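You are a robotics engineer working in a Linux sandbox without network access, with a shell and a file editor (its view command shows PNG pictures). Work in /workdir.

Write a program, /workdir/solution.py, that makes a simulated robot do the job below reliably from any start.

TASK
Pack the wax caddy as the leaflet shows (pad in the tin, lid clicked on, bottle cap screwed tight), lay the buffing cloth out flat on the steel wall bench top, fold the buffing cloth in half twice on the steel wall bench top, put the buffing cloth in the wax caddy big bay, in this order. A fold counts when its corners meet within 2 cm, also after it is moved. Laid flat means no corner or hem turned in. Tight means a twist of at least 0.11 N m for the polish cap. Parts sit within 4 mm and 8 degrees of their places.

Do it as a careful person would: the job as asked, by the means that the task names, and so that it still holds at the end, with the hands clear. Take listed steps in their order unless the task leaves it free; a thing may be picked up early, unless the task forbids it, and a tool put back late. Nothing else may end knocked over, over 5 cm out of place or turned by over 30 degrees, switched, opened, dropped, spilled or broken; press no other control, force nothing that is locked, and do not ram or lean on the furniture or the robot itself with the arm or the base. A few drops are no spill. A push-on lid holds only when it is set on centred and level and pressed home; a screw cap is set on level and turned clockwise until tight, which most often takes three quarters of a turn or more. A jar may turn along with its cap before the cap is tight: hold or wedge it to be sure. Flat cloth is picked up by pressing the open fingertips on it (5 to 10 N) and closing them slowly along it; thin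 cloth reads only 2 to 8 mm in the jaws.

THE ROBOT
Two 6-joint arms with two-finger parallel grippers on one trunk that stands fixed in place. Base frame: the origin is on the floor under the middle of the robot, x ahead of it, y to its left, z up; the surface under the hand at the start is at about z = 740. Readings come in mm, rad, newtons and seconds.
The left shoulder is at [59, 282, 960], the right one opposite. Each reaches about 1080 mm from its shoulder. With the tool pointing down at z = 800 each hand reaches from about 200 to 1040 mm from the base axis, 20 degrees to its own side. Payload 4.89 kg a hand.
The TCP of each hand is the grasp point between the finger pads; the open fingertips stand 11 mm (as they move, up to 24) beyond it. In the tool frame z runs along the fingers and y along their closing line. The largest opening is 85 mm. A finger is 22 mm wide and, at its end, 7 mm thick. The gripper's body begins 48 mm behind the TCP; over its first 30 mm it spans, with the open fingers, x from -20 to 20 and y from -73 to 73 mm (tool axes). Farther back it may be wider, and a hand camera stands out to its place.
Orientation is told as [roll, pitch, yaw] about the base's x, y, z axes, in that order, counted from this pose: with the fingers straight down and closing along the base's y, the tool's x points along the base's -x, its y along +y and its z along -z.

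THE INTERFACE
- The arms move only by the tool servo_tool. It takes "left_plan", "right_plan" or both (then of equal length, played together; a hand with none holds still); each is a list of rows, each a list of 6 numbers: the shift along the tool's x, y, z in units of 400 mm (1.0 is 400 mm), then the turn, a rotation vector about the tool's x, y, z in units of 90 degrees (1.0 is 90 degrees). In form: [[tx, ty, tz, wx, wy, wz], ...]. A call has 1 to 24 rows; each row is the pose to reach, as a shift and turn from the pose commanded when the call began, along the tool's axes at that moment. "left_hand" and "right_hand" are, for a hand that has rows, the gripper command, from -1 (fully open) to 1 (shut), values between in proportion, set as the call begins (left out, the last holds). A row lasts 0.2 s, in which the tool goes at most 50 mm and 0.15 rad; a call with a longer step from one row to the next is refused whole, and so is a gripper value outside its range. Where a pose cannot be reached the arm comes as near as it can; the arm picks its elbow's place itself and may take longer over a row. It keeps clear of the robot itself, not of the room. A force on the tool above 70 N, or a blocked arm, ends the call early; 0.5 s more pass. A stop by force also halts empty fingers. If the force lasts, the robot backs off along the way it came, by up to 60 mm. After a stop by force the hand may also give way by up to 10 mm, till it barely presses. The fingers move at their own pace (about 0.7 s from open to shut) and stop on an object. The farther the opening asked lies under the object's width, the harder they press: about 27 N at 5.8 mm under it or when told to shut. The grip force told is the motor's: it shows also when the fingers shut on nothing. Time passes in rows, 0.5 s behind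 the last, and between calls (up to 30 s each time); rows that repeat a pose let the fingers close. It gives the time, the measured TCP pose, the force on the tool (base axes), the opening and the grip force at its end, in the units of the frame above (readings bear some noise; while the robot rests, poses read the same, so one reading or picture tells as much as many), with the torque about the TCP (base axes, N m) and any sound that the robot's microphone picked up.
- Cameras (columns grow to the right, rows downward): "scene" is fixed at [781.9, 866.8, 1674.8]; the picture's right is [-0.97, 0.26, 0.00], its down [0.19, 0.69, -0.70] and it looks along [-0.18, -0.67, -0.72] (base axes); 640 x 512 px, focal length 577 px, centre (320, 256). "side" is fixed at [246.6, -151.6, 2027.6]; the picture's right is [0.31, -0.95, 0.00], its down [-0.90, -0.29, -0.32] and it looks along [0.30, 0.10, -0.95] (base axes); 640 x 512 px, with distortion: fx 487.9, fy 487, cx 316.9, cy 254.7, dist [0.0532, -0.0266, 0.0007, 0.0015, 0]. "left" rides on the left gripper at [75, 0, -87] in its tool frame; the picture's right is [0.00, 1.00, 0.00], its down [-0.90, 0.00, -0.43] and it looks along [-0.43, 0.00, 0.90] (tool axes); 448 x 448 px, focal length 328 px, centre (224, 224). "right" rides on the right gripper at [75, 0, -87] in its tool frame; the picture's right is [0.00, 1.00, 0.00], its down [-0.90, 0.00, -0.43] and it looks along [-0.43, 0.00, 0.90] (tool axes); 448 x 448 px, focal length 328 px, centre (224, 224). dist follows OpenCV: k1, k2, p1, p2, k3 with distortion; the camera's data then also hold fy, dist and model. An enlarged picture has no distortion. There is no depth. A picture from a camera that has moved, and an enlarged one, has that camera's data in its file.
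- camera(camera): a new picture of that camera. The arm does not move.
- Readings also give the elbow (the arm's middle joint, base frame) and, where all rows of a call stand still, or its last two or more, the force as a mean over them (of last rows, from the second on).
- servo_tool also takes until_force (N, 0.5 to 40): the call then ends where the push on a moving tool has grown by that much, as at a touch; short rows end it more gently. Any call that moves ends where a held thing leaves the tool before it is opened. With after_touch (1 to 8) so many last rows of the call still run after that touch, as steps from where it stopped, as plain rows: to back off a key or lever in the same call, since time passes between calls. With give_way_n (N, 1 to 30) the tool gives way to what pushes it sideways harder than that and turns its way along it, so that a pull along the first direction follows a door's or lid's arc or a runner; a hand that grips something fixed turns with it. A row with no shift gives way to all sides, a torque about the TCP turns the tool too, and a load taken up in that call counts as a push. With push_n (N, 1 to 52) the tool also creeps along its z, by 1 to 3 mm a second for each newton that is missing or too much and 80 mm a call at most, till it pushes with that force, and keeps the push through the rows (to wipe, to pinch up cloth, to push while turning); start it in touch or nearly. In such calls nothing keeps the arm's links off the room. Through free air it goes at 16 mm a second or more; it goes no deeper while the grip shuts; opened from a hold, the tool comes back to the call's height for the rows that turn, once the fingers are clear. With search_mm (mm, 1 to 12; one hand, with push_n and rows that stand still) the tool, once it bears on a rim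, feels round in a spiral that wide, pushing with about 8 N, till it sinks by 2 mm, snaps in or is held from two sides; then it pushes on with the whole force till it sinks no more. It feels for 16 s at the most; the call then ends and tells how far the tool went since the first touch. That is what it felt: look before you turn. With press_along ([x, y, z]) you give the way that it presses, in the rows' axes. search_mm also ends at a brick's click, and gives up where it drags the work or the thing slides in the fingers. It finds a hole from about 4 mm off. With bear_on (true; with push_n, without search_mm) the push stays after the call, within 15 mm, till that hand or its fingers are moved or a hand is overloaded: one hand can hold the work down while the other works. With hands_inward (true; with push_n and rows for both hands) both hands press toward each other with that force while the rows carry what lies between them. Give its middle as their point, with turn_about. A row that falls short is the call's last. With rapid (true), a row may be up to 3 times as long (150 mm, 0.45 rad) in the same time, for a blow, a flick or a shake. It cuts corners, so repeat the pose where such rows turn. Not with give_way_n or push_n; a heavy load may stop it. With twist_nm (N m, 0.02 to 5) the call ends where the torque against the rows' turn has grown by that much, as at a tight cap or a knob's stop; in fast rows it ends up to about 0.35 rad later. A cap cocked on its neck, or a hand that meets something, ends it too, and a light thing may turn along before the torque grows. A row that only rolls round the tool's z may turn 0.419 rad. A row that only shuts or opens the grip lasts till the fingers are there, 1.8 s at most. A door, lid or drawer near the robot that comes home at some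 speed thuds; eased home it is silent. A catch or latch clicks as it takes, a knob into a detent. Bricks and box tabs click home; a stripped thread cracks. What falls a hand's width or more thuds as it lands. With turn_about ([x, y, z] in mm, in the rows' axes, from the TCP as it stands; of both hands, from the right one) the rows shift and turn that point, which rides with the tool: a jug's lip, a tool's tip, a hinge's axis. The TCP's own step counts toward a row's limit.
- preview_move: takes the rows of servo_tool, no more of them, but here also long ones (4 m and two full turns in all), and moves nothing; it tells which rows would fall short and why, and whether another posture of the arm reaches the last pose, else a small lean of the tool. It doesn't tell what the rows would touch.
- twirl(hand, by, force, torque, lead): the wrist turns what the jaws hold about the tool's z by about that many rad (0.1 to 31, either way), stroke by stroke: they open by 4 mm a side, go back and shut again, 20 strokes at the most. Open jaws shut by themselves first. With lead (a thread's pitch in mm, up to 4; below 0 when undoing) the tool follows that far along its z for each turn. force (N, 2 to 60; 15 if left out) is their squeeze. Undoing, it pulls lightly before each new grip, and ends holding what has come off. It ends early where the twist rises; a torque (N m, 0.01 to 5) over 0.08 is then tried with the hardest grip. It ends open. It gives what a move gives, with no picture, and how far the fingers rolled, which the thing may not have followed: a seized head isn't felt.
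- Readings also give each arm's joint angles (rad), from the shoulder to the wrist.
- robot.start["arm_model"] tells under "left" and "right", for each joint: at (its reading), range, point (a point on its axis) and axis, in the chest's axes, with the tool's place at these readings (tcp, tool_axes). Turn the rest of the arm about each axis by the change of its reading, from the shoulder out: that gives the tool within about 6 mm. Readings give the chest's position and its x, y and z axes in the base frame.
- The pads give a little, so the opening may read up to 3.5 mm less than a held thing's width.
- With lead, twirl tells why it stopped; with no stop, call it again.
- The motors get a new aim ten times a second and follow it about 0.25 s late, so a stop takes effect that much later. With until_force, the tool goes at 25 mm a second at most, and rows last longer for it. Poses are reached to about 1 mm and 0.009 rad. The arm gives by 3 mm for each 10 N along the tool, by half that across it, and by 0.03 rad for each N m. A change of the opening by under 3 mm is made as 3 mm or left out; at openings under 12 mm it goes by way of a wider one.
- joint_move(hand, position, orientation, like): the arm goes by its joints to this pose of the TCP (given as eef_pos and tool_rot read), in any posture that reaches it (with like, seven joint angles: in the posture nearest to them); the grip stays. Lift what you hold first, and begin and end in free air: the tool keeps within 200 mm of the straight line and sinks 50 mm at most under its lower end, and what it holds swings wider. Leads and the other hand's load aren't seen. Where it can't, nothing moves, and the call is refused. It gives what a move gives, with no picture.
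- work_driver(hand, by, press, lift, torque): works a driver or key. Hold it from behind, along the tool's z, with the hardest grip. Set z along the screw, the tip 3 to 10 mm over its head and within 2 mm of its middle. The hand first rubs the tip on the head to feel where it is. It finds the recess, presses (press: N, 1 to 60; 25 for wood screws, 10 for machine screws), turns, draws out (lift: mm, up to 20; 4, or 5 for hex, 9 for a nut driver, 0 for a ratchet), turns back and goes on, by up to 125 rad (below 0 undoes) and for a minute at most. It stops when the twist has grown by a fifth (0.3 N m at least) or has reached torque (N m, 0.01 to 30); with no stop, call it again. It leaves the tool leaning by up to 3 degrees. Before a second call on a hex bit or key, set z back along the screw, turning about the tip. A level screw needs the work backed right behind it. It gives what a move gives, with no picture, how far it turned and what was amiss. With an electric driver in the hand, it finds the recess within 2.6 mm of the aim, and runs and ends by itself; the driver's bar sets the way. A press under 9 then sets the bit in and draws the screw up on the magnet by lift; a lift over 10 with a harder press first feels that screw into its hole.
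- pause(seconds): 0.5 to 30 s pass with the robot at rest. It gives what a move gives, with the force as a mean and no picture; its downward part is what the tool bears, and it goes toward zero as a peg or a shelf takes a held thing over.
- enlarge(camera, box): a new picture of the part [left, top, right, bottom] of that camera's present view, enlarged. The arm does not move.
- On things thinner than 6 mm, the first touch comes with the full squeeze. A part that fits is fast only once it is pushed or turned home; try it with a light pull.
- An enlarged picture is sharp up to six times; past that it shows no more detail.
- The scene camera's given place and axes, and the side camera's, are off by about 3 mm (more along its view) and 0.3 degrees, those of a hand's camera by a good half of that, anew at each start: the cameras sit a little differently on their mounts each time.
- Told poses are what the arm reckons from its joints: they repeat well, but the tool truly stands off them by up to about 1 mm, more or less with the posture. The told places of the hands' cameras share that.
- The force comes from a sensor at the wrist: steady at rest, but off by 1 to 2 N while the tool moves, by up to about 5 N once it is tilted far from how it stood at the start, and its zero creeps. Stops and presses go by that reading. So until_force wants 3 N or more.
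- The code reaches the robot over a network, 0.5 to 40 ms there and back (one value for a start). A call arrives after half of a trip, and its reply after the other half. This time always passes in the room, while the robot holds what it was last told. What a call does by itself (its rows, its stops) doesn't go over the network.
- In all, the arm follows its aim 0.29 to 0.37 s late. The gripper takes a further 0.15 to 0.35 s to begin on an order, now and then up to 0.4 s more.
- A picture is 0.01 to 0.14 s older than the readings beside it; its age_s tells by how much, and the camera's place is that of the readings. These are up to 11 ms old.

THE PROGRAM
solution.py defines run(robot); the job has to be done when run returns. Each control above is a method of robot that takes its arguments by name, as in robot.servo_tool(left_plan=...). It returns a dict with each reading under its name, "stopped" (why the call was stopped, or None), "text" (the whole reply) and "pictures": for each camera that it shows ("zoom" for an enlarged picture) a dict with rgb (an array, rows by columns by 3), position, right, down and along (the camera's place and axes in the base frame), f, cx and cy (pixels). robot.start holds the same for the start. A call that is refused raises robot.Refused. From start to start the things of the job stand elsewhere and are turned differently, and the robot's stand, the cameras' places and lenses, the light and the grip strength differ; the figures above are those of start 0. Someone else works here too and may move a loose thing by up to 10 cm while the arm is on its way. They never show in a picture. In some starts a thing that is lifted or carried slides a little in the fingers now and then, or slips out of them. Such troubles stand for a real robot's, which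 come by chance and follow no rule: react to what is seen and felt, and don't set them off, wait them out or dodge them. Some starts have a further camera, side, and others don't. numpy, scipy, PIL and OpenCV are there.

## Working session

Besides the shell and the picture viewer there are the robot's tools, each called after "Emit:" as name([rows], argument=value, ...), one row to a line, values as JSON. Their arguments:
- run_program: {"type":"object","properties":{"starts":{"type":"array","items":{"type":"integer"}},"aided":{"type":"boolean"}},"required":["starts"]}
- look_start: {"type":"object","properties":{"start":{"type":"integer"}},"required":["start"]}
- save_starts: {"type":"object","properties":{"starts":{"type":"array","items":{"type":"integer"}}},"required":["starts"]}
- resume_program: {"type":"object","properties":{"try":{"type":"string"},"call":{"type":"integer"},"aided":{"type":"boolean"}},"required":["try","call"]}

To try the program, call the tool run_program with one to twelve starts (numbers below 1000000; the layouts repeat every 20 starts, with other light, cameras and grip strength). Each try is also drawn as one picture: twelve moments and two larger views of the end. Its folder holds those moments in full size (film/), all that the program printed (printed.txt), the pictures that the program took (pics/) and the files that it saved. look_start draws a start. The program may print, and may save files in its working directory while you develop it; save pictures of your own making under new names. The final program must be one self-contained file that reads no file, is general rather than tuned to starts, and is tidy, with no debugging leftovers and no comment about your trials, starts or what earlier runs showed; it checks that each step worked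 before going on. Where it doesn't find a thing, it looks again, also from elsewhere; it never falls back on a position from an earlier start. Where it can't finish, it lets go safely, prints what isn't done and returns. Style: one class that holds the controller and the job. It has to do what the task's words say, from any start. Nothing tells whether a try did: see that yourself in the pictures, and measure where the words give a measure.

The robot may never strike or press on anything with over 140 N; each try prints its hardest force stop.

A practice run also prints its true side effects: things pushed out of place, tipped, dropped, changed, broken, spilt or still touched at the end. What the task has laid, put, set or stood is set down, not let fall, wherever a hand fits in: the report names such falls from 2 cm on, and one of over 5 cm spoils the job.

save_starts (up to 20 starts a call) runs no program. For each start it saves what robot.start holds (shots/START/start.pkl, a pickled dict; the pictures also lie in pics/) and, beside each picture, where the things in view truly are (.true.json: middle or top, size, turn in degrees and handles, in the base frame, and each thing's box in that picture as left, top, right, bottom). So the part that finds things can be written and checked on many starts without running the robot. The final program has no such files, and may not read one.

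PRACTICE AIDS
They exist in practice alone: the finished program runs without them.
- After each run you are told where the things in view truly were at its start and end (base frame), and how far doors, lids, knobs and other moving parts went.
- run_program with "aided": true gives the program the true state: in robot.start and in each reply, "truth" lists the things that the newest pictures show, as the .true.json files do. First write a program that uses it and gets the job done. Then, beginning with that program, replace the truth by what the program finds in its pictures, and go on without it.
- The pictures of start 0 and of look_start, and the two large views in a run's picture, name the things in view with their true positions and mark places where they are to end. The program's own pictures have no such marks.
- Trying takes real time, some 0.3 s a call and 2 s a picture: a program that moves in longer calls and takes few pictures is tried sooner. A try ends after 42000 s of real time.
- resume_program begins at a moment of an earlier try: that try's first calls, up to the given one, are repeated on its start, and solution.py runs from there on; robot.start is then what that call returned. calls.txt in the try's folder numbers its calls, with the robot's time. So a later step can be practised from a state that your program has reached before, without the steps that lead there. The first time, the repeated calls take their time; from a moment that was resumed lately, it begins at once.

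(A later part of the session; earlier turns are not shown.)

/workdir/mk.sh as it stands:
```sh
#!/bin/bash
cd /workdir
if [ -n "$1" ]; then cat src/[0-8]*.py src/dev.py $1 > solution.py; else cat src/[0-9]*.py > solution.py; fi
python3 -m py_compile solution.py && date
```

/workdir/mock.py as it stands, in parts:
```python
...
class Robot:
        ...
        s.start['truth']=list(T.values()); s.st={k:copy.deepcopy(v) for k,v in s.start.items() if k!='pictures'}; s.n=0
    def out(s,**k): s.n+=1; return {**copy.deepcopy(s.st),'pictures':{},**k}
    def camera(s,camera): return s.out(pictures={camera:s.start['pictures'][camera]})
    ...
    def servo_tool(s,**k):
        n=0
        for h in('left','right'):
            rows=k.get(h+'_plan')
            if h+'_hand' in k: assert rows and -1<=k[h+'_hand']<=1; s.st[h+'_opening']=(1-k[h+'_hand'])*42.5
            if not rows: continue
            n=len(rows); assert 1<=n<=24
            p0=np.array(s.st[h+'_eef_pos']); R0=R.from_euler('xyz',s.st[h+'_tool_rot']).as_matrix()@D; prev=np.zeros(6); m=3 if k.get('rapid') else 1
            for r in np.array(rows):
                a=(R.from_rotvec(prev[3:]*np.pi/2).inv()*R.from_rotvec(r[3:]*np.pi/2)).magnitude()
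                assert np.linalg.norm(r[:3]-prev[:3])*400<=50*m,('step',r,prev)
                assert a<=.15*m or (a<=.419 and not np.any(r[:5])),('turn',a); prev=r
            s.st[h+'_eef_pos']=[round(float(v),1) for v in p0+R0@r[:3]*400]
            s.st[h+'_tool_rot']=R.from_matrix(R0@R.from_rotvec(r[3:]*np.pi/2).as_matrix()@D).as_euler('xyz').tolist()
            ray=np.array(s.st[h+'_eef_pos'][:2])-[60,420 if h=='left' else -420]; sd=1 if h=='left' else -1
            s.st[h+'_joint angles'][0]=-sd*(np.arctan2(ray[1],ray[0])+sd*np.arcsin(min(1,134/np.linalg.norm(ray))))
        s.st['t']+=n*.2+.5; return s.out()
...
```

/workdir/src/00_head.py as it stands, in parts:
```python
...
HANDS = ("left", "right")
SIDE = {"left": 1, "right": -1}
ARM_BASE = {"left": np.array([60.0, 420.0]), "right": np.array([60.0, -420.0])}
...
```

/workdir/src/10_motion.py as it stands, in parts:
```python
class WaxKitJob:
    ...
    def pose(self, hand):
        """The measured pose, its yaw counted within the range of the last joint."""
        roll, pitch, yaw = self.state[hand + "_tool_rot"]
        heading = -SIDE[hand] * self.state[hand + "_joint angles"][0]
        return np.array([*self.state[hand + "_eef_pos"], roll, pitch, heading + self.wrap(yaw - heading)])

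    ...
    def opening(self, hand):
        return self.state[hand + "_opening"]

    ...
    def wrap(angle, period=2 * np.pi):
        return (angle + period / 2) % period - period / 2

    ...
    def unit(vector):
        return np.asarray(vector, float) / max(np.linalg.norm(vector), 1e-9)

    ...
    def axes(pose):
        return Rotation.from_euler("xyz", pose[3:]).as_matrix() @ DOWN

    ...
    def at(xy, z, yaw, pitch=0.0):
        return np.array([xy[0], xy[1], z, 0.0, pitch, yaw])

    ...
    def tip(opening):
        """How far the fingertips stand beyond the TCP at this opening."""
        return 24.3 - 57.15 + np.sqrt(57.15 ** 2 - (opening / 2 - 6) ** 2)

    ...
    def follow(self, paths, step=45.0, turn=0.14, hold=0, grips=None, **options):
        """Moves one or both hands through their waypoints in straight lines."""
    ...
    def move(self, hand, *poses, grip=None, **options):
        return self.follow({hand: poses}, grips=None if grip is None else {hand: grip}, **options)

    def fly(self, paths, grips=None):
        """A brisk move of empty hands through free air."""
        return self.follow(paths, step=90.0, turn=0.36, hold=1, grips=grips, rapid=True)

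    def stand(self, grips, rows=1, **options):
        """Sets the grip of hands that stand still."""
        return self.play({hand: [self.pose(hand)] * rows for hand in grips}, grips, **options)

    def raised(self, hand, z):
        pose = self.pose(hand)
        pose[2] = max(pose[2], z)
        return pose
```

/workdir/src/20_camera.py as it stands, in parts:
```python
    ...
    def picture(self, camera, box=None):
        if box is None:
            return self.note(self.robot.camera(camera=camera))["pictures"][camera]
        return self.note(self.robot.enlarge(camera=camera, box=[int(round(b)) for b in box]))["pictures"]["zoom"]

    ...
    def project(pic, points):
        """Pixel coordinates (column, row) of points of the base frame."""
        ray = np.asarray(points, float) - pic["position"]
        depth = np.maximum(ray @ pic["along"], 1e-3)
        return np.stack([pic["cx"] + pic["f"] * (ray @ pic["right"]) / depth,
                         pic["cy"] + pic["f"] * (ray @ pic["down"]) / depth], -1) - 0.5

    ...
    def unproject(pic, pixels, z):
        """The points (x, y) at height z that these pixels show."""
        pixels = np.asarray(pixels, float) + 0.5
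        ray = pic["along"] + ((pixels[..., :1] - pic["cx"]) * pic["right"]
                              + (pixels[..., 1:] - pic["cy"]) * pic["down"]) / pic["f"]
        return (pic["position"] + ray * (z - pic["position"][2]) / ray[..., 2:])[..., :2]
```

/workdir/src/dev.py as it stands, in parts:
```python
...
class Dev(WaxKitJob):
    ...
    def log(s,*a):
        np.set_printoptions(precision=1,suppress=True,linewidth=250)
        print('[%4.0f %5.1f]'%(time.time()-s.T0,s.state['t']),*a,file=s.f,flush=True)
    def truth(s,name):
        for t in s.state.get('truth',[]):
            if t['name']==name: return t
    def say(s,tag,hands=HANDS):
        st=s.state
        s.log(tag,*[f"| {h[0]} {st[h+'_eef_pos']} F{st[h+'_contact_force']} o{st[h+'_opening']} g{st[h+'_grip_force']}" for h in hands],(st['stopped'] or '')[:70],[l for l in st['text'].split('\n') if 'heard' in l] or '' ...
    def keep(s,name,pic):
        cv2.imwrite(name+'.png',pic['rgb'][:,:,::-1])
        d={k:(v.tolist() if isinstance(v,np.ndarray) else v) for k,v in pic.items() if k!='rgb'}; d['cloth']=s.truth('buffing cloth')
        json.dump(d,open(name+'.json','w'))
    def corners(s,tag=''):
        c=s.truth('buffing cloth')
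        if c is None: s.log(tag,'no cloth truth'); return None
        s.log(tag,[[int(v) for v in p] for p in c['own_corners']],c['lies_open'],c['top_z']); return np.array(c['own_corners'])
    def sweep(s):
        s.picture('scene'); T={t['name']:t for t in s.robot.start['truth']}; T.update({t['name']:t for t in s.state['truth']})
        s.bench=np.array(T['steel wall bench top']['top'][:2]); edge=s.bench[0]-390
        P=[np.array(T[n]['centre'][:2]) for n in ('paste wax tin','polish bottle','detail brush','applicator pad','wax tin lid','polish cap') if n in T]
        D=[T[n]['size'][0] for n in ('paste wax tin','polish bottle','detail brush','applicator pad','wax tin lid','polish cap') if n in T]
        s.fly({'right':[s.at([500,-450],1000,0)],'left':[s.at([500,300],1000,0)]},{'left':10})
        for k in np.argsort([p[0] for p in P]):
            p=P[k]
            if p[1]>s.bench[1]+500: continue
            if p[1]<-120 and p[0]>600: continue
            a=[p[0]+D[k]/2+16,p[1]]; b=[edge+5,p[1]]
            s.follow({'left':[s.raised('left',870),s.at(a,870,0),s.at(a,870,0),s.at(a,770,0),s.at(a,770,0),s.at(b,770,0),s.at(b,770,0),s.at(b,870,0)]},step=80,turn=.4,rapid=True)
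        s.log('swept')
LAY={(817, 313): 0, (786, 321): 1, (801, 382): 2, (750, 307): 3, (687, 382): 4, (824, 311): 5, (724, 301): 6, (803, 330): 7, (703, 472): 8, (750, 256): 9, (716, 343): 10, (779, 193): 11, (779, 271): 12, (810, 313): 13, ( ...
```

View /workdir/m1.png

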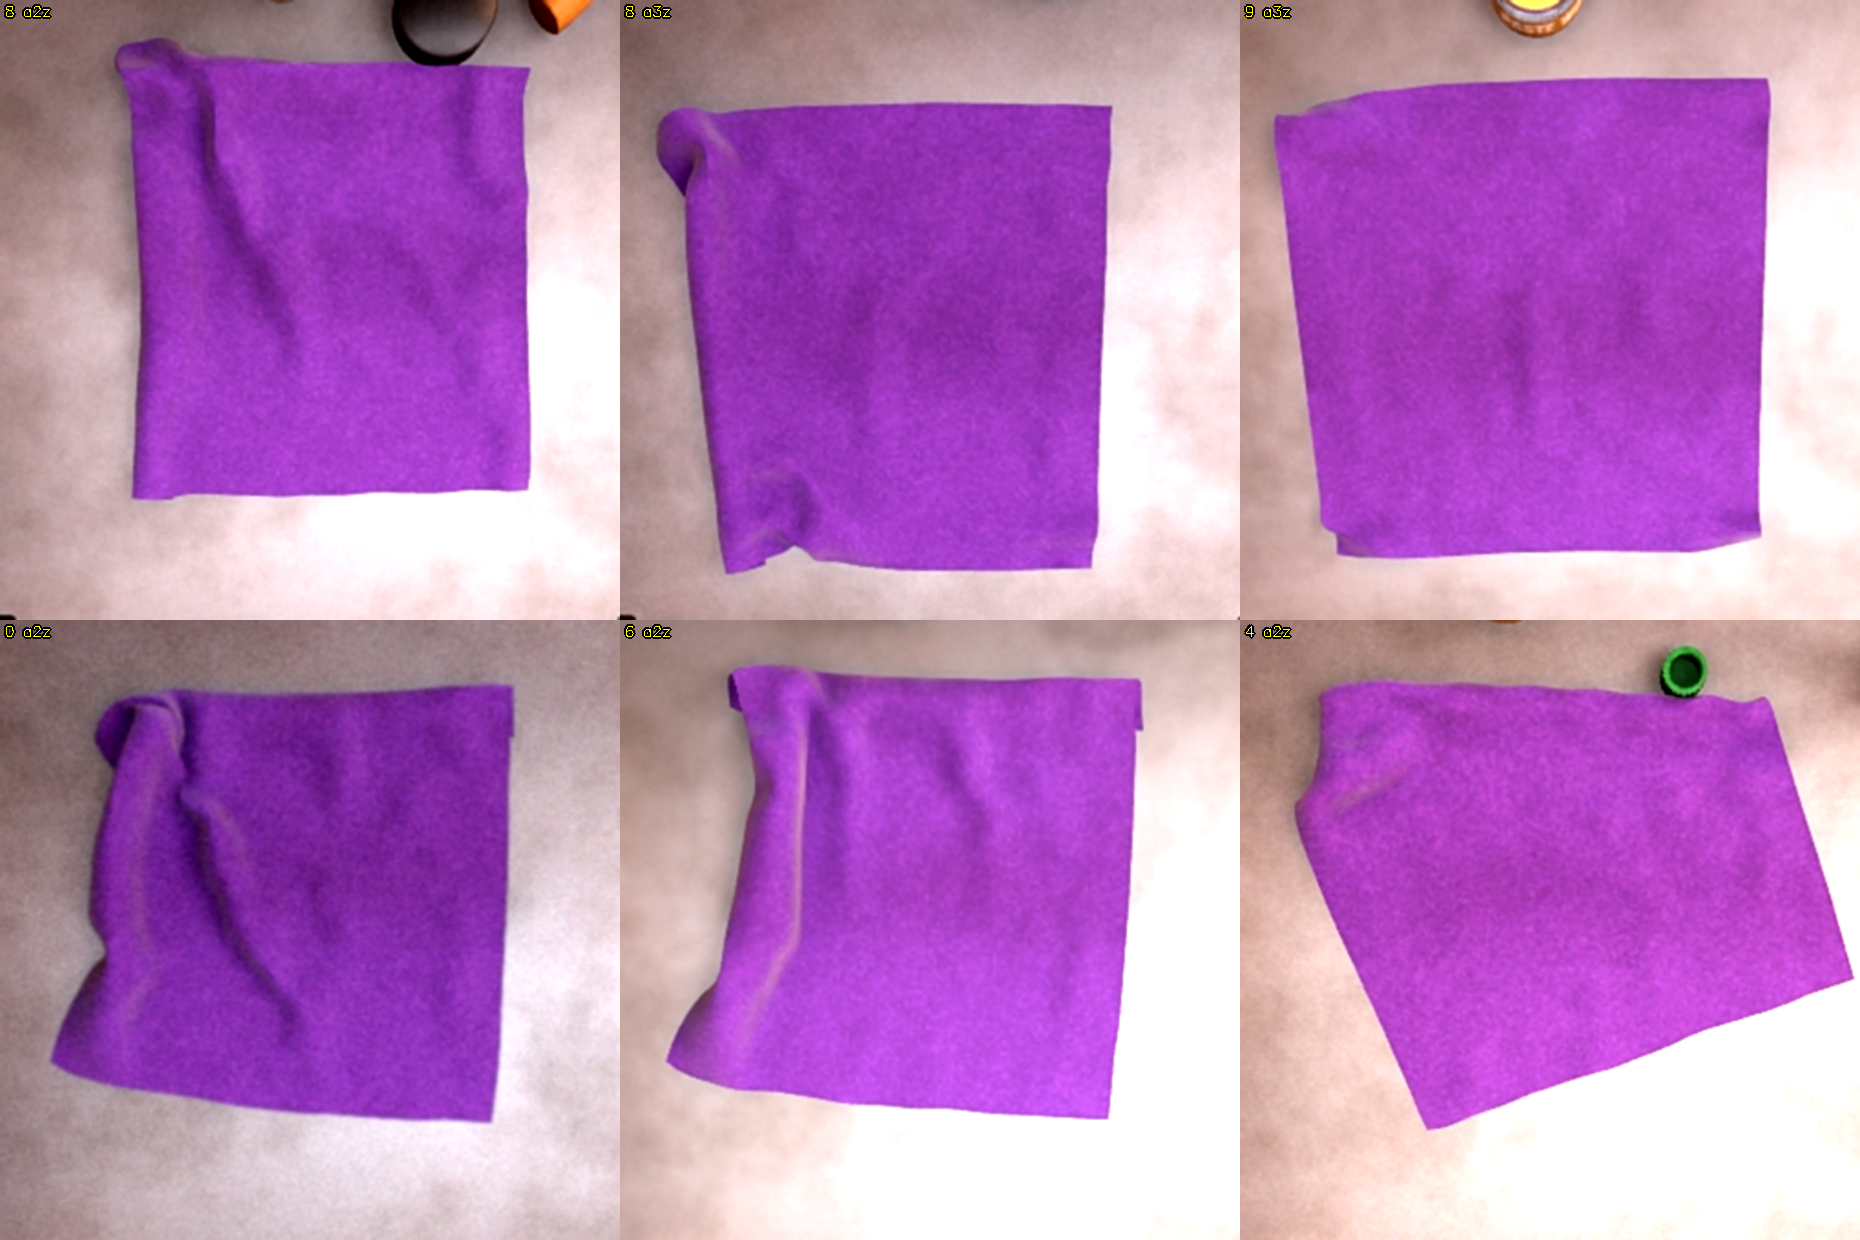

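```bash
cd /workdir; for k in 3 5 6 10; do echo "== $k"; grep -E "variant|shut |lifted|taut| a[0-3] " runs/013_start$k/log.txt | sed -E 's/F\[[^]]*\]//g' | cut -c13-170; done; ls runs/013_start3 runs/013_start3/pics | head -40
```

```text
== 3
 variant 3 30 13 20 1
 a0 [[789, 347, 741], [849, 297, 753], [647, 235, 741], [713, 393, 741]] 0.32 797.0
 shut | l [658.5, 216.6, 766.0]  o3.5 g26.9 | r [450.2, -380.4, 1000.1]  o85.3 g0.2  
 a1 [[522, 104, 741], [596, 27, 741], [348, -70, 743], [414, 95, 741]] 0.42 782.0
 shut | l [430.3, 72.1, 764.9]  o2.3 g10.0 | r [373.4, -94.5, 766.8]  o6.1 g6.3  
 lifted | l [442.4, 79.9, 915.2]  o2.3 g9.3 | r [400.1, -89.0, 916.5]  o0.0 g21.6 stopped in row 5 (right hand): the held thing left the tool; the comma 
 taut | l [480.2, 214.7, 1090.0]  o2.3 g9.2 | r [479.3, -184.9, 1090.4]  o0.0 g21.6  
 a2 [[554, 205, 741], [483, 109, 741], [525, 193, 745], [321, 224, 741]] 0.33 778.0
 shut | l [531.8, 208.6, 814.8]  o0.0 g21.7 | r [472.9, 128.6, 808.2]  o0.0 g22.1  
 lifted | l [480.2, 63.8, 1091.2]  o0.0 g22.1 | r [481.3, -34.0, 1090.3]  o0.0 g21.8  
 taut | l [479.4, 215.2, 1090.4]  o0.0 g21.7 | r [480.2, -185.3, 1090.8]  o0.0 g21.8  
 a3 [[554, 205, 741], [483, 109, 741], [525, 193, 745], [321, 224, 741]] 0.33 778.0
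== 5
 variant 5 40 16 24 1
 a0 [[868, 378, 741], [912, 295, 753], [723, 238, 742], [807, 396, 741]] 0.31 807.0
 shut | l [741.3, 222.7, 766.7]  o0.0 g25.0 | r [455.5, -388.0, 999.8]  o85.1 g0.0  
 a1 [[868, 378, 741], [912, 295, 752], [724, 243, 741], [789, 399, 741]] 0.33 803.0
 shut | l [765.1, 390.4, 765.8]  o0.0 g25.0 | r [716.5, 223.2, 765.5]  o2.0 g30.3  
 lifted | l [531.0, 99.4, 1088.3]  o0.0 g25.0 | r [532.3, -68.8, 1087.0]  o2.0 g31.0  
 taut | l [530.2, 215.5, 1090.8]  o0.0 g25.1 | r [529.8, -185.4, 1090.2]  o2.0 g30.8  
 a2 [[337, -121, 741], [477, -143, 741], [655, -235, 743], [512, -151, 757]] 0.43 771.0
 shut | l [374.9, -128.7, 955.7]  o0.0 g25.2 | r [456.1, -190.8, 935.8]  o0.0 g24.9  
 lifted | l [388.3, -111.4, 967.6]  o0.0 g24.8 | r [458.5, -185.2, 941.2]  o0.0 g25.0  
 taut | l [530.4, 215.0, 1089.7]  o0.0 g25.1 | r [529.6, -185.1, 1089.6]  o0.0 g25.1  
 a3 [[341, -124, 741], [482, -143, 741], [664, -231, 743], [517, -150, 755]] 0.43 771.0
== 6
 variant 6 30 13 20 0
 a0 [[763, 344, 741], [825, 285, 763], [630, 220, 742], [684, 373, 741]] 0.31 795.0
 shut | l [650.2, 205.8, 767.3]  o2.0 g40.0 | r [449.6, -379.8, 1000.1]  o85.1 g0.1  
 a1 [[493, 132, 741], [568, -23, 741], [291, -73, 741], [334, 111, 741]] 0.51 774.0
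 shut | l [353.2, 91.0, 766.2]  o2.0 g39.5 | r [323.6, -103.4, 766.6]  o4.0 g5.9  
 lifted | l [429.9, 110.2, 1088.7]  o2.0 g39.9 | r [429.8, -80.9, 1087.2]  o3.6 g4.4  
 taut | l [429.9, 129.7, 1088.9]  o2.0 g39.8 | r [429.8, -100.1, 1088.0]  o3.6 g4.3 stopped in row 6 (right hand): the force on the tool changed by as muc 
 a2 [[523, 129, 741], [482, -161, 741], [282, -66, 742], [284, 139, 741]] 0.75 770.0
 shut | l [501.9, 118.2, 766.3]  o3.6 g10.0 | r [464.5, -145.0, 765.5]  o1.6 g4.4  
 lifted | l [430.9, 144.3, 1088.1]  o2.3 g5.3 | r [431.1, -112.6, 1086.5]  o1.3 g3.5  
 taut | l [430.8, 152.7, 1088.1]  o2.3 g5.3 | r [431.0, -121.9, 1086.8]  o0.4 g0.0 stopped in row 4 (left hand): the force on the tool changed by as much 
 a3 [[573, 161, 746], [322, 71, 741], [419, 234, 741], [369, 141, 743]] 0.34 786.0
== 10
 variant 10 30 13 8 1
 a0 [[739, 416, 741], [818, 358, 762], [643, 236, 741], [666, 417, 741]] 0.31 802.0
 shut | l [660.4, 226.7, 766.2]  o4.3 g5.3 | r [449.6, -380.2, 1000.4]  o85.1 g0.0  
 a1 [[439, 149, 741], [561, 8, 741], [302, -64, 741], [360, 104, 741]] 0.48 786.0
 shut | l [376.2, 80.9, 765.5]  o2.0 g41.6 | r [315.3, -94.2, 766.3]  o2.3 g41.5  
 lifted | l [430.7, 104.8, 1087.4]  o2.0 g41.8 | r [430.9, -75.1, 1087.5]  o2.3 g41.9  
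 taut | l [430.3, 121.6, 1088.1]  o2.0 g42.0 | r [431.2, -91.8, 1088.0]  o2.3 g42.1 stopped in row 6 (right hand): the force on the tool changed by as muc 
 a2 [[521, 128, 741], [517, -18, 742], [274, -66, 741], [284, 127, 741]] 0.63 771.0
 shut | l [513.5, 114.8, 765.8]  o5.9 g42.1 | r [510.3, -4.5, 765.7]  o0.0 g34.0  
 lifted | l [512.9, 115.0, 843.1]  o2.0 g41.2 | r [509.4, -5.6, 842.7]  o0.0 g33.8 stopped in row 3 (right hand): the held thing left the tool; the comma 
 taut | l [430.0, 215.1, 1090.2]  o2.0 g41.8 | r [430.0, -185.5, 1090.2]  o0.0 g33.7  
 a3 [[569, 223, 748], [345, 219, 741], [406, 147, 741], [346, 238, 741]] 0.29 786.0
runs/013_start3:
a0.json
a0.png
a0z.json
a0z.png
a1.json
a1.png
a1_hang.json
a1_hang.png
a1z.json
a1z.png
a2.json
a2.png
a2_hang.json
a2_hang.png
a2z.json
a2z.png
a3.json
a3.png
a3z.json
a3z.png
calls.txt
film
film.png
log.txt
pics
printed.txt
solution.py

runs/013_start3/pics:
000_left.json
000_left.png
000_right.json
000_right.png
000_scene.json
000_scene.png
000_side.json
000_side.png
001_scene.json
001_scene.png
```

```bash
cd /workdir; python3 - <<'E'
s=open('src/dev.py').read()
a=s.index('    def sweep(s):'); b=s.index('LAY={')
new='''    def sweep(s):
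        T={t['name']:t for t in s.robot.start['truth']}; s.T=T
        s.bench=np.array(T['steel wall bench top']['top'][:2])
        s.layout=LAY[tuple(int(v) for v in T['buffing cloth']['centre'][:2])]
        s.fly({'right':[s.at([450,-380],1000,0)],'left':[s.at([450,380],1000,0)]})
        N=[n for n in ('polish bottle','detail brush','paste wax tin','wax tin lid','applicator pad','polish cap') if n in T]
        todo={'left':[n for n in N if T[n]['centre'][1]>60],'right':[n for n in N if T[n]['centre'][1]<=60]}
        for h in HANDS:
            for i,n in enumerate(todo[h]):
                p=T[n]['centre']; d=T[n]['size'][0]; z=max(747,740+T[n]['size'][2]-25)+s.tip(d)
                s.fly({h:[s.at(p,960,0),s.at(p,880,0)]},{h:d+22})
                s.move(h,s.at(p,z,0)); s.stand({h:0})
                q=[420+50*i,s.bench[1]+700] if h=='left' else [330,s.bench[1]-680]
                s.fly({h:[s.at(p,900,0),s.at(q,900,0)]}); s.stand({h:85})
            s.fly({h:[s.at([450,380*SIDE[h]],1000,0)]})
        s.log('swept')
'''
open('src/dev.py','w').write(s[:a]+new+s[b:])
E
cat > exp.py <<'E'
def cloth_points(s,pic):
    im=cv2.GaussianBlur(pic['rgb'],(3,3),0).astype(int); m=(im[...,2]-im[...,1]>18)&(im[...,0]-im[...,1]>4)&(im[...,2]>1.25*im[...,1])&(im[...,0]>1.12*im[...,1])
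    n,lab,st,_=cv2.connectedComponentsWithStats(m.astype(np.uint8)); m=lab==1+np.argmax(st[1:,4])
    v,u=np.nonzero(m); return s.unproject(pic,np.c_[u,v],742)
def eye(s,xy,dx,dy,H):
    p=np.array([0,0,0,-np.arctan2(dy,H),.235+np.arctan2(dx,H),0]); p[:3]=np.array([xy[0]+dx,xy[1]+dy,740+H])-s.axes(p)@[75,0,-87]; return p
def shot(s,hand,name,xy,half):
    R=s.axes(s.pose(hand)); cam=dict(position=s.pose(hand)[:3]+R@[75,0,-87],right=R@[0,1,0],down=R@[-.902,0,-.431],along=R@[-.431,0,.902],f=328,cx=224,cy=224)
    c=s.project(cam,[*xy,740]); r=min(223,half*328/np.linalg.norm(cam['position']-[*xy,740])); c=np.clip(c,r,448-r)
    pic=s.picture(hand,[c[0]-r,c[1]-r,c[0]+r,c[1]+r]); s.keep(name,pic); return pic
def look(s,name,xy,hand='left',multi=True,half=230):
    other='right' if hand=='left' else 'left'
    s.fly({hand:[s.raised(hand,900),eye(s,xy,0,0,520)],other:[s.raised(other,900),s.at([450,380*SIDE[other]],1000,0)]},{hand:85})
    P=cloth_points(s,shot(s,hand,name+'_0',xy,half+60)); c=(P.min(0)+P.max(0))/2
    if multi:
        for i,(dx,dy) in enumerate([(-190,0),(0,-190),(190,0),(0,190)]):
            s.fly({hand:[eye(s,c,dx,dy,410)]}); shot(s,hand,f'{name}_{i+1}',c,half)
    return P,s.corners(name)
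def held(s,hands): return all(s.opening(h)>.7 for h in hands)
def touch(s,spots,g,n=7):
    s.fly({h:[s.at(xy,max(900,min(s.pose(h)[2],950)),yaw),s.at(xy,820,yaw)] for h,(xy,yaw) in spots.items()},{h:g for h in spots})
    s.follow({h:[s.at(xy,744+s.tip(g),yaw)] for h,(xy,yaw) in spots.items()},step=25)
    s.stand({h:g for h in spots},rows=3,push_n=n)
def pinch(s,spots,g):
    touch(s,spots,g); s.log('spots',{h:(xy.round(),round(float(np.degrees(y)))) for h,(xy,y) in spots.items()},g)
    s.stand({h:0 for h in spots},rows=2,push_n=7); s.say('shut')
    if held(s,spots): return True
    s.stand({h:g for h in spots},rows=2,push_n=4); s.follow({h:[s.raised(h,830)] for h in spots},step=25); return False
def rot(v,a): return np.array([[np.cos(a),-np.sin(a)],[np.sin(a),np.cos(a)]])@v
def ang(v): return np.arctan2(v[1],v[0])
def tilted(s,tipxy,tipz,yaw,towards,tilt):
    """fingertips at the point, fingers leaning so that they point towards this horizontal direction"""
    R=Rotation.from_rotvec(np.array([towards[1],-towards[0],0])*tilt)*Rotation.from_euler('z',yaw)
    e=R.as_euler('xyz'); e[2]=yaw+s.wrap(e[2]-yaw)
    return np.array([*(np.array([*tipxy,tipz])-R.apply([0,0,-24.3])),*e])
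def exposure(s,P,C):
    out=[]
    for c in C:
        d=np.linalg.norm(P-c[:2],axis=1); dens=max(1,(np.linalg.norm(P-P.mean(0),axis=1)<20).sum())
        f=(d<20).sum()/dens; b=s.unit(P[d<35].mean(0)-c[:2]) if (d<35).any() else np.array([1.,0])
        out.append((abs(f-.25)+max(0,c[2]-742)/60,b))
    return out
def order(a,b):
    k=lambda l,r:np.sum((l-ARM_BASE['left'])**2)+np.sum((r-ARM_BASE['right'])**2)
    return k(a,b)<k(b,a)
def spread(s,P,C,kind,yc):
    E=exposure(s,P,C); far=lambda i:max(0,120-np.linalg.norm(C[i,:2]-C[(i+1)%4,:2]))/50
    i=min(range(4),key=lambda i:E[i][0]+E[(i+1)%4][0]+far(i)); j=(i+1)%4
    if not order(C[i,:2],C[j,:2]): i,j=j,i
    s.log('expo',[round(float(e[0]),2) for e in E],'pair',i,j,kind)
    a,b=C[i,:2],C[j,:2]; u=s.unit(a-b); n=np.array([u[1],-u[0]]); sg=1 if n@(E[i][1]+E[j][1])>0 else -1
    g=36; A,B=(16,30) if kind[0]=='P' else (30,12)
    spots={}
    for h,k in (('left',i),('right',j)):
        bis=E[k][1]; inward=rot(bis,-SIDE[h]*sg*np.pi/4); body=rot(bis,SIDE[h]*sg*np.pi/4)
        turn=ang(u)-np.pi/2; turn+=s.wrap(ang(body*sg)-turn)
        spots[h]=(C[k,:2]+inward*A+body*B,turn-(SIDE[h]*np.pi/2 if kind[0]=='P' else 0))
    if not pinch(s,spots,g): return None
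    yaw={h:-SIDE[h]*np.pi/2 if kind[0]=='P' else 0 for h in HANDS}
    mid=(spots['left'][0]+spots['right'][0])/2; d=max(135,np.linalg.norm(spots['left'][0]-spots['right'][0])*.95); t0=s.wrap(ang(u)-np.pi/2)
    x0=s.bench[0]+60 if sg>0 else s.bench[0]-360
    def both(x,z,d,tilt=0): return {h:tilted(s,[x,yc+SIDE[h]*d/2],z,yaw[h],[-sg,0],tilt) for h in HANDS}
    up=[{h:s.at(mid+(np.array([s.bench[0]-150,yc])-mid)*f+rot([0,SIDE[h]*d/2],t0*(1-f)),z,yaw[h]+(spots[h][1]-yaw[h])*(1-f)) for h in HANDS} for f,z in ((0,860),(0,1060),(.33,1090),(.67,1090),(1,1090))]
    s.follow({h:[w[h] for w in up] for h in HANDS},step=40); s.say('lifted')
    if held(s,HANDS):
        s.follow({h:[p] for h,p in both(s.bench[0]-150,1066,300).items()},step=5,until_force=3); s.say('taut')
    d=np.linalg.norm(s.pose('left')[:2]-s.pose('right')[:2]); s.log('width',d); d-=8
    t=.45 if kind=='Pt' else 0
    way=[both(x0,1066,d),both(x0,990,d),both(x0-sg*280,790,d,t),both(x0-sg*340,770,d,t),both(x0-sg*340,748 if t else 741,d,t)]
    s.follow({h:[w[h] for w in way] for h in HANDS},step=35); s.say('laid')
    if kind=='Pt':
        s.follow({h:[p] for h,p in both(x0-sg*352,756,d,t).items()},grips={h:30 for h in HANDS},step=4)
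    else:
        s.stand({h:g+4 for h in HANDS},rows=3,push_n=5); s.say('open')
        sh={h:np.array([0,SIDE[h]*(g/2+5),0,0,0,0]) if kind=='Q' else np.array([-sg*(g/2+5),SIDE[h]*4,0,0,0,0]) for h in HANDS}
        s.follow({h:[s.pose(h)+sh[h]] for h in HANDS},step=6,push_n=5); s.say('spread')
    s.follow({h:[s.raised(h,830)] for h in HANDS},step=25)
    return np.array([x0-sg*210,yc]),sg
def haul(s,P,C,sg):
    """press on the trailing corners and drag back"""
    ends={h:P[np.argmax(P@[sg,SIDE[h]])] for h in HANDS}
    touch(s,{h:(ends[h]-np.array([sg,SIDE[h]])*20,0) for h in HANDS},10,5); s.say('on')
    s.follow({h:[s.pose(h)+[sg*110,SIDE[h]*3,0,0,0,0]] for h in HANDS},step=12,push_n=5); s.say('hauled')
    s.follow({h:[s.raised(h,830)] for h in HANDS},step=25)
def fold(s,a,b,g,inset,length,centre,turn,lead,tilt):
    """a, b: ends of the fold line; turn: where the line ends up (0 = along y); lead: +-1 drag direction"""
    if turn==0 and a[1]<b[1] or turn!=0 and a[0]<b[0]: a,b=b,a
    u=s.unit(a-b); t0=ang(u)-np.pi/2; base={h:-SIDE[h]*np.pi/2 for h in HANDS}
    if turn: base={h:np.pi/2 for h in HANDS}
    spots={'left':(a-u*inset,t0+base['left']),'right':(b+u*inset,t0+base['right'])}
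    if not pinch(s,spots,g): return False
    d=np.linalg.norm(a-b)-2*inset+1; mid=(a+b)/2; L=length/2-g/2; fw=rot([lead,0],turn)
    def both(c,z,t,tl=0): return {h:tilted(s,c+rot([0,SIDE[h]*d/2],t),z,t+base[h],-fw,tl) for h in HANDS}
    end=centre+fw*(length/4-g/2); st=end-fw*(L+30)
    way=[both(mid,740+L+25,t0),both(st,740+L+25,turn),both(st+fw*25,740+L-5,turn),both(end-fw*30,740+L*.35,turn,tilt),both(end,750 if tilt else 745,turn,tilt)]
    s.follow({h:[w[h] for w in way] for h in HANDS},step=25); s.say('folded')
    s.stand({h:24 for h in HANDS})
    s.follow({h:[s.pose(h)+[*(fw*12),25,0,0,0],s.pose(h)+[*(fw*12),80,0,0,0]] for h in HANDS},step=20); return True
def run(robot):
    s=Dev(robot); s.sweep(); k=s.layout; yc=s.bench[1]+70
    kind=['Q','Pt','P'][k%3]; first=(k//3)%2; tilt=[0,.4][k%2]; s.log('variant',k,kind,first,tilt)
    c=np.array(s.T['buffing cloth']['centre'][:2])
    for attempt in range(3):
        P,C=look(s,f'a{attempt}',c,multi=attempt==0)
        if first==0:
            apex=P[np.argmax(P@s.unit([-.5,-.87]))]; b=s.unit(P[np.linalg.norm(P-apex,axis=1)<40].mean(0)-apex)
        else: apex=C[3,:2]; b=exposure(s,P,C)[3][1]
        yaw=s.wrap(ang(b)-np.pi/2,np.pi)
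        if pinch(s,{'left':(apex+b*(36+8*attempt),yaw)},36): break
    if first==0:
        goal=np.array([s.bench[0]-270,yc-110]); s.move('left',s.raised('left',785),s.at(goal,785,yaw),s.at(goal,770,yaw),step=35); c=goal+[110,110]
    else:
        goal=np.array([s.bench[0]-330,yc-100]); fw=s.unit([-1,-.6]); y2=yaw+s.wrap(ang(-fw)-ang(b))
        s.move('left',s.raised('left',1130),s.at(goal-fw*420,1130,y2),s.at(goal-fw*400,1080,y2),s.at(goal-fw*50,790,y2),s.at(goal,770,y2),step=40); c=goal-fw*170
    s.say('brought'); s.stand({'left':46}); s.move('left',s.raised('left',830),step=25)
    P,C=look(s,'b',c)
    for it in range(4):
        r=spread(s,P,C,kind,yc)
        if r is None: P,C=look(s,f'c{it}m',P.mean(0),multi=False); continue
        P,C=look(s,f'c{it}',r[0])
        if s.truth('buffing cloth')['lies_open']>.72:
            haul(s,P,C,r[1]); P,C=look(s,f'd{it}',r[0]+[r[1]*110,0])
        if s.truth('buffing cloth')['lies_open']>.94: break
    else: return
    M=[(C[i,:2]+C[(i+1)%4,:2])/2 for i in range(4)]; i=0 if abs(M[0][0]-M[2][0])>abs(M[1][0]-M[3][0]) else 1
    c=np.array([s.bench[0]-150,yc])
    if not fold(s,M[i],M[i+2],36,12,290,c,-np.pi/2,1,tilt): return
    P,C=look(s,'f1',c)
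    x=(P[:,0].min()+P[:,0].max())/2; S=P[abs(P[:,0]-x)<15,1]
    if not fold(s,np.array([x,S.max()]),np.array([x,S.min()]),40,10,290,c,0,-1,tilt): return
    P,C=look(s,'f2',c,'right',half=140)
    y=(P[:,1].min()+P[:,1].max())/2; x=P[abs(P[:,1]-y)<15,0].min(); g,B=[(44,32),(50,14)][(k//2)%2]
    if not pinch(s,{'right':(np.array([x+B,y]),np.pi/2)},g): return
    bay=s.bench+[11,-335]; w=np.pi/2; end=bay+[-72+B,0]
    s.move('right',s.raised('right',930),s.at(end+[125,0],930,w),s.at(end+[115,0],880,w),s.at(end+[25,0],805,w),s.at(end,778,w),step=25); s.say('in bay')
    s.stand({'right':g}); s.move('right',s.raised('right',850),step=20)
    look(s,'f3',bay,'right',half=150)
E
./mk.sh exp.py && for k in 0 1 2 3 4; do python3 mock.py $k; done; tail -5 /tmp/mock/log.txt | cut -c1-200
```

```text
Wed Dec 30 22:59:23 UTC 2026
mock ok 110 calls 130 s
mock ok 110 calls 128 s
mock ok 110 calls 130 s
mock ok 111 calls 136 s
mock ok 111 calls 137 s
[   0 126.0] c2m [[722, 429, 741], [790, 377, 753], [604, 307, 741], [634, 451, 741]] 0.33 790.0
[   0 126.0] expo [0.61, 0.28, 0.96, 0.02] pair 3 2 Pt
[   0 131.1] spots {'left': (array([649., 421.]), -125), 'right': (array([636., 318.]), 81)} 36
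[   0 132.0] shut | l [649.3, 420.6, 767.0] F[0.0, 0.0, 0.0] o0.0 g0.0 | r [636.2, 317.8, 767.0] F[0.0, 0.0, 0.0] o0.0 g0.1  
[   0 136.7] c3m [[722, 429, 741], [790, 377, 753], [604, 307, 741], [634, 451, 741]] 0.33 790.0
```

```bash
cd /workdir; sed -i "s/s.st\[h+'_opening'\]=(1-k\[h+'_hand'\])\*42.5/s.st[h+'_opening']=max(2.,(1-k[h+'_hand'])*42.5)/" mock.py
sed -i "s/^    def out(s,\*\*k): s.n+=1;/    def out(s,**k):\n        for t in s.st['truth']:\n            if 'lies_open' in t and s.n>90: t['lies_open']=1\n        s.n+=1;/" mock.py
for k in 0 1 2 3 4; do python3 mock.py $k; done; tail -12 /tmp/mock/log.txt | cut -c1-200
```

```text
mock ok 168 calls 216 s
[   1 156.0] spots {'left': (array([744., 401.]), 10), 'right': (array([631., 381.]), 10)} 36
[   1 156.9] shut | l [744.2, 400.9, 767.0] F[0.0, 0.0, 0.0] o2.0 g0.0 | r [630.8, 381.1, 767.0] F[0.0, 0.0, 0.0] o2.0 g0.1  
[   1 163.9] folded | l [488.0, 20.5, 769.3] F[0.0, 0.0, 0.0] o2.0 g0.0 | r [372.0, 20.5, 769.3] F[0.0, 0.0, 0.0] o2.0 g0.1  
[   1 173.4] f1 [[722, 429, 741], [790, 377, 753], [604, 307, 741], [634, 451, 741]] 1 790.0
[   1 178.3] spots {'left': (array([682., 433.]), -90), 'right': (array([682., 289.]), 90)} 40
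[   1 179.2] shut | l [681.9, 433.5, 766.6] F[0.0, 0.0, 0.0] o2.0 g0.0 | r [681.9, 289.3, 766.6] F[0.0, 0.0, 0.0] o2.0 g0.1  
[   1 186.0] folded | l [377.5, 147.6, 769.3] F[0.0, 0.0, 0.0] o2.0 g0.0 | r [377.5, 2.4, 769.3] F[0.0, 0.0, 0.0] o2.0 g0.1  
[   1 196.1] f2 [[722, 429, 741], [790, 377, 753], [604, 307, 741], [634, 451, 741]] 1 790.0
[   1 200.4] spots {'right': (array([ 827., -419.]), 90)} 44
[   1 201.3] shut | l [450.0, 380.0, 1000.0] F[0.0, 0.0, 0.0] o24.0 g0.0 | r [826.6, -419.5, 766.0] F[0.0, 0.0, 0.0] o2.0 g0.1  
[   1 207.3] in bay | l [450.0, 380.0, 1000.0] F[0.0, 0.0, 0.0] o24.0 g0.0 | r [551.0, -330.0, 778.0] F[0.0, 0.0, 0.0] o2.0 g0.1  
[   1 216.2] f3 [[722, 429, 741], [790, 377, 753], [604, 307, 741], [634, 451, 741]] 1 790.0Traceback (most recent call last):
  File "/workdir/mock.py", line 37, in <module>
    r=Robot(int(sys.argv[1]) if len(sys.argv)>1 else 0); runpy.run_path('/workdir/solution.py')['run'](r); print('mock ok',r.n,'calls',round(r.st['t']),'s')
                                                         ~~~~~~~~~~~~~~~~~~~~~~~~~~~~~~~~~~~~~~~~~~~~~^^^
  File "/workdir/solution.py", line 324, in run
    P,C=look(s,'f2',c,'right',half=140)
        ~~~~^^^^^^^^^^^^^^^^^^^^^^^^^^^
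  File "/workdir/solution.py", line 207, in look
    P=cloth_points(s,shot(s,hand,name+'_0',xy,half+60)); c=(P.min(0)+P.max(0))/2
  File "/workdir/solution.py", line 196, in cloth_points
    n,lab,st,_=cv2.connectedComponentsWithStats(m.astype(np.uint8)); m=lab==1+np.argmax(st[1:,4])
                                                                              ~~~~~~~~~^^^^^^^^^^
    return _wrapfunc(a, 'argmax', axis=axis, out=out, **kwds)
    return bound(*args, **kwds)
ValueError: attempt to get argmax of an empty sequence
Traceback (most recent call last):
  File "/workdir/mock.py", line 37, in <module>
    r=Robot(int(sys.argv[1]) if len(sys.argv)>1 else 0); runpy.run_path('/workdir/solution.py')['run'](r); print('mock ok',r.n,'calls',round(r.st['t']),'s')
                                                         ~~~~~~~~~~~~~~~~~~~~~~~~~~~~~~~~~~~~~~~~~~~~~^^^
  File "/workdir/solution.py", line 324, in run
    P,C=look(s,'f2',c,'right',half=140)
        ~~~~^^^^^^^^^^^^^^^^^^^^^^^^^^^
  File "/workdir/solution.py", line 207, in look
    P=cloth_points(s,shot(s,hand,name+'_0',xy,half+60)); c=(P.min(0)+P.max(0))/2
  File "/workdir/solution.py", line 196, in cloth_points
    n,lab,st,_=cv2.connectedComponentsWithStats(m.astype(np.uint8)); m=lab==1+np.argmax(st[1:,4])
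                                                                              ~~~~~~~~~^^^^^^^^^^
ValueError: attempt to get argmax of an empty sequence
Traceback (most recent call last):
  File "/workdir/mock.py", line 37, in <module>
    r=Robot(int(sys.argv[1]) if len(sys.argv)>1 else 0); runpy.run_path('/workdir/solution.py')['run'](r); print('mock ok',r.n,'calls',round(r.st['t']),'s')
                                                         ~~~~~~~~~~~~~~~~~~~~~~~~~~~~~~~~~~~~~~~~~~~~~^^^
  File "/workdir/solution.py", line 324, in run
    P,C=look(s,'f2',c,'right',half=140)
        ~~~~^^^^^^^^^^^^^^^^^^^^^^^^^^^
  File "/workdir/solution.py", line 207, in look
    P=cloth_points(s,shot(s,hand,name+'_0',xy,half+60)); c=(P.min(0)+P.max(0))/2
  File "/workdir/solution.py", line 196, in cloth_points
    n,lab,st,_=cv2.connectedComponentsWithStats(m.astype(np.uint8)); m=lab==1+np.argmax(st[1:,4])
                                                                              ~~~~~~~~~^^^^^^^^^^
ValueError: attempt to get argmax of an empty sequence
Traceback (most recent call last):
  File "/workdir/mock.py", line 37, in <module>
    r=Robot(int(sys.argv[1]) if len(sys.argv)>1 else 0); runpy.run_path('/workdir/solution.py')['run'](r); print('mock ok',r.n,'calls',round(r.st['t']),'s')
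                                                         ~~~~~~~~~~~~~~~~~~~~~~~~~~~~~~~~~~~~~~~~~~~~~^^^
  File "/workdir/solution.py", line 324, in run
    P,C=look(s,'f2',c,'right',half=140)
        ~~~~^^^^^^^^^^^^^^^^^^^^^^^^^^^
  File "/workdir/solution.py", line 207, in look
    P=cloth_points(s,shot(s,hand,name+'_0',xy,half+60)); c=(P.min(0)+P.max(0))/2
  File "/workdir/solution.py", line 196, in cloth_points
    n,lab,st,_=cv2.connectedComponentsWithStats(m.astype(np.uint8)); m=lab==1+np.argmax(st[1:,4])
                                                                              ~~~~~~~~~^^^^^^^^^^
ValueError: attempt to get argmax of an empty sequence
```

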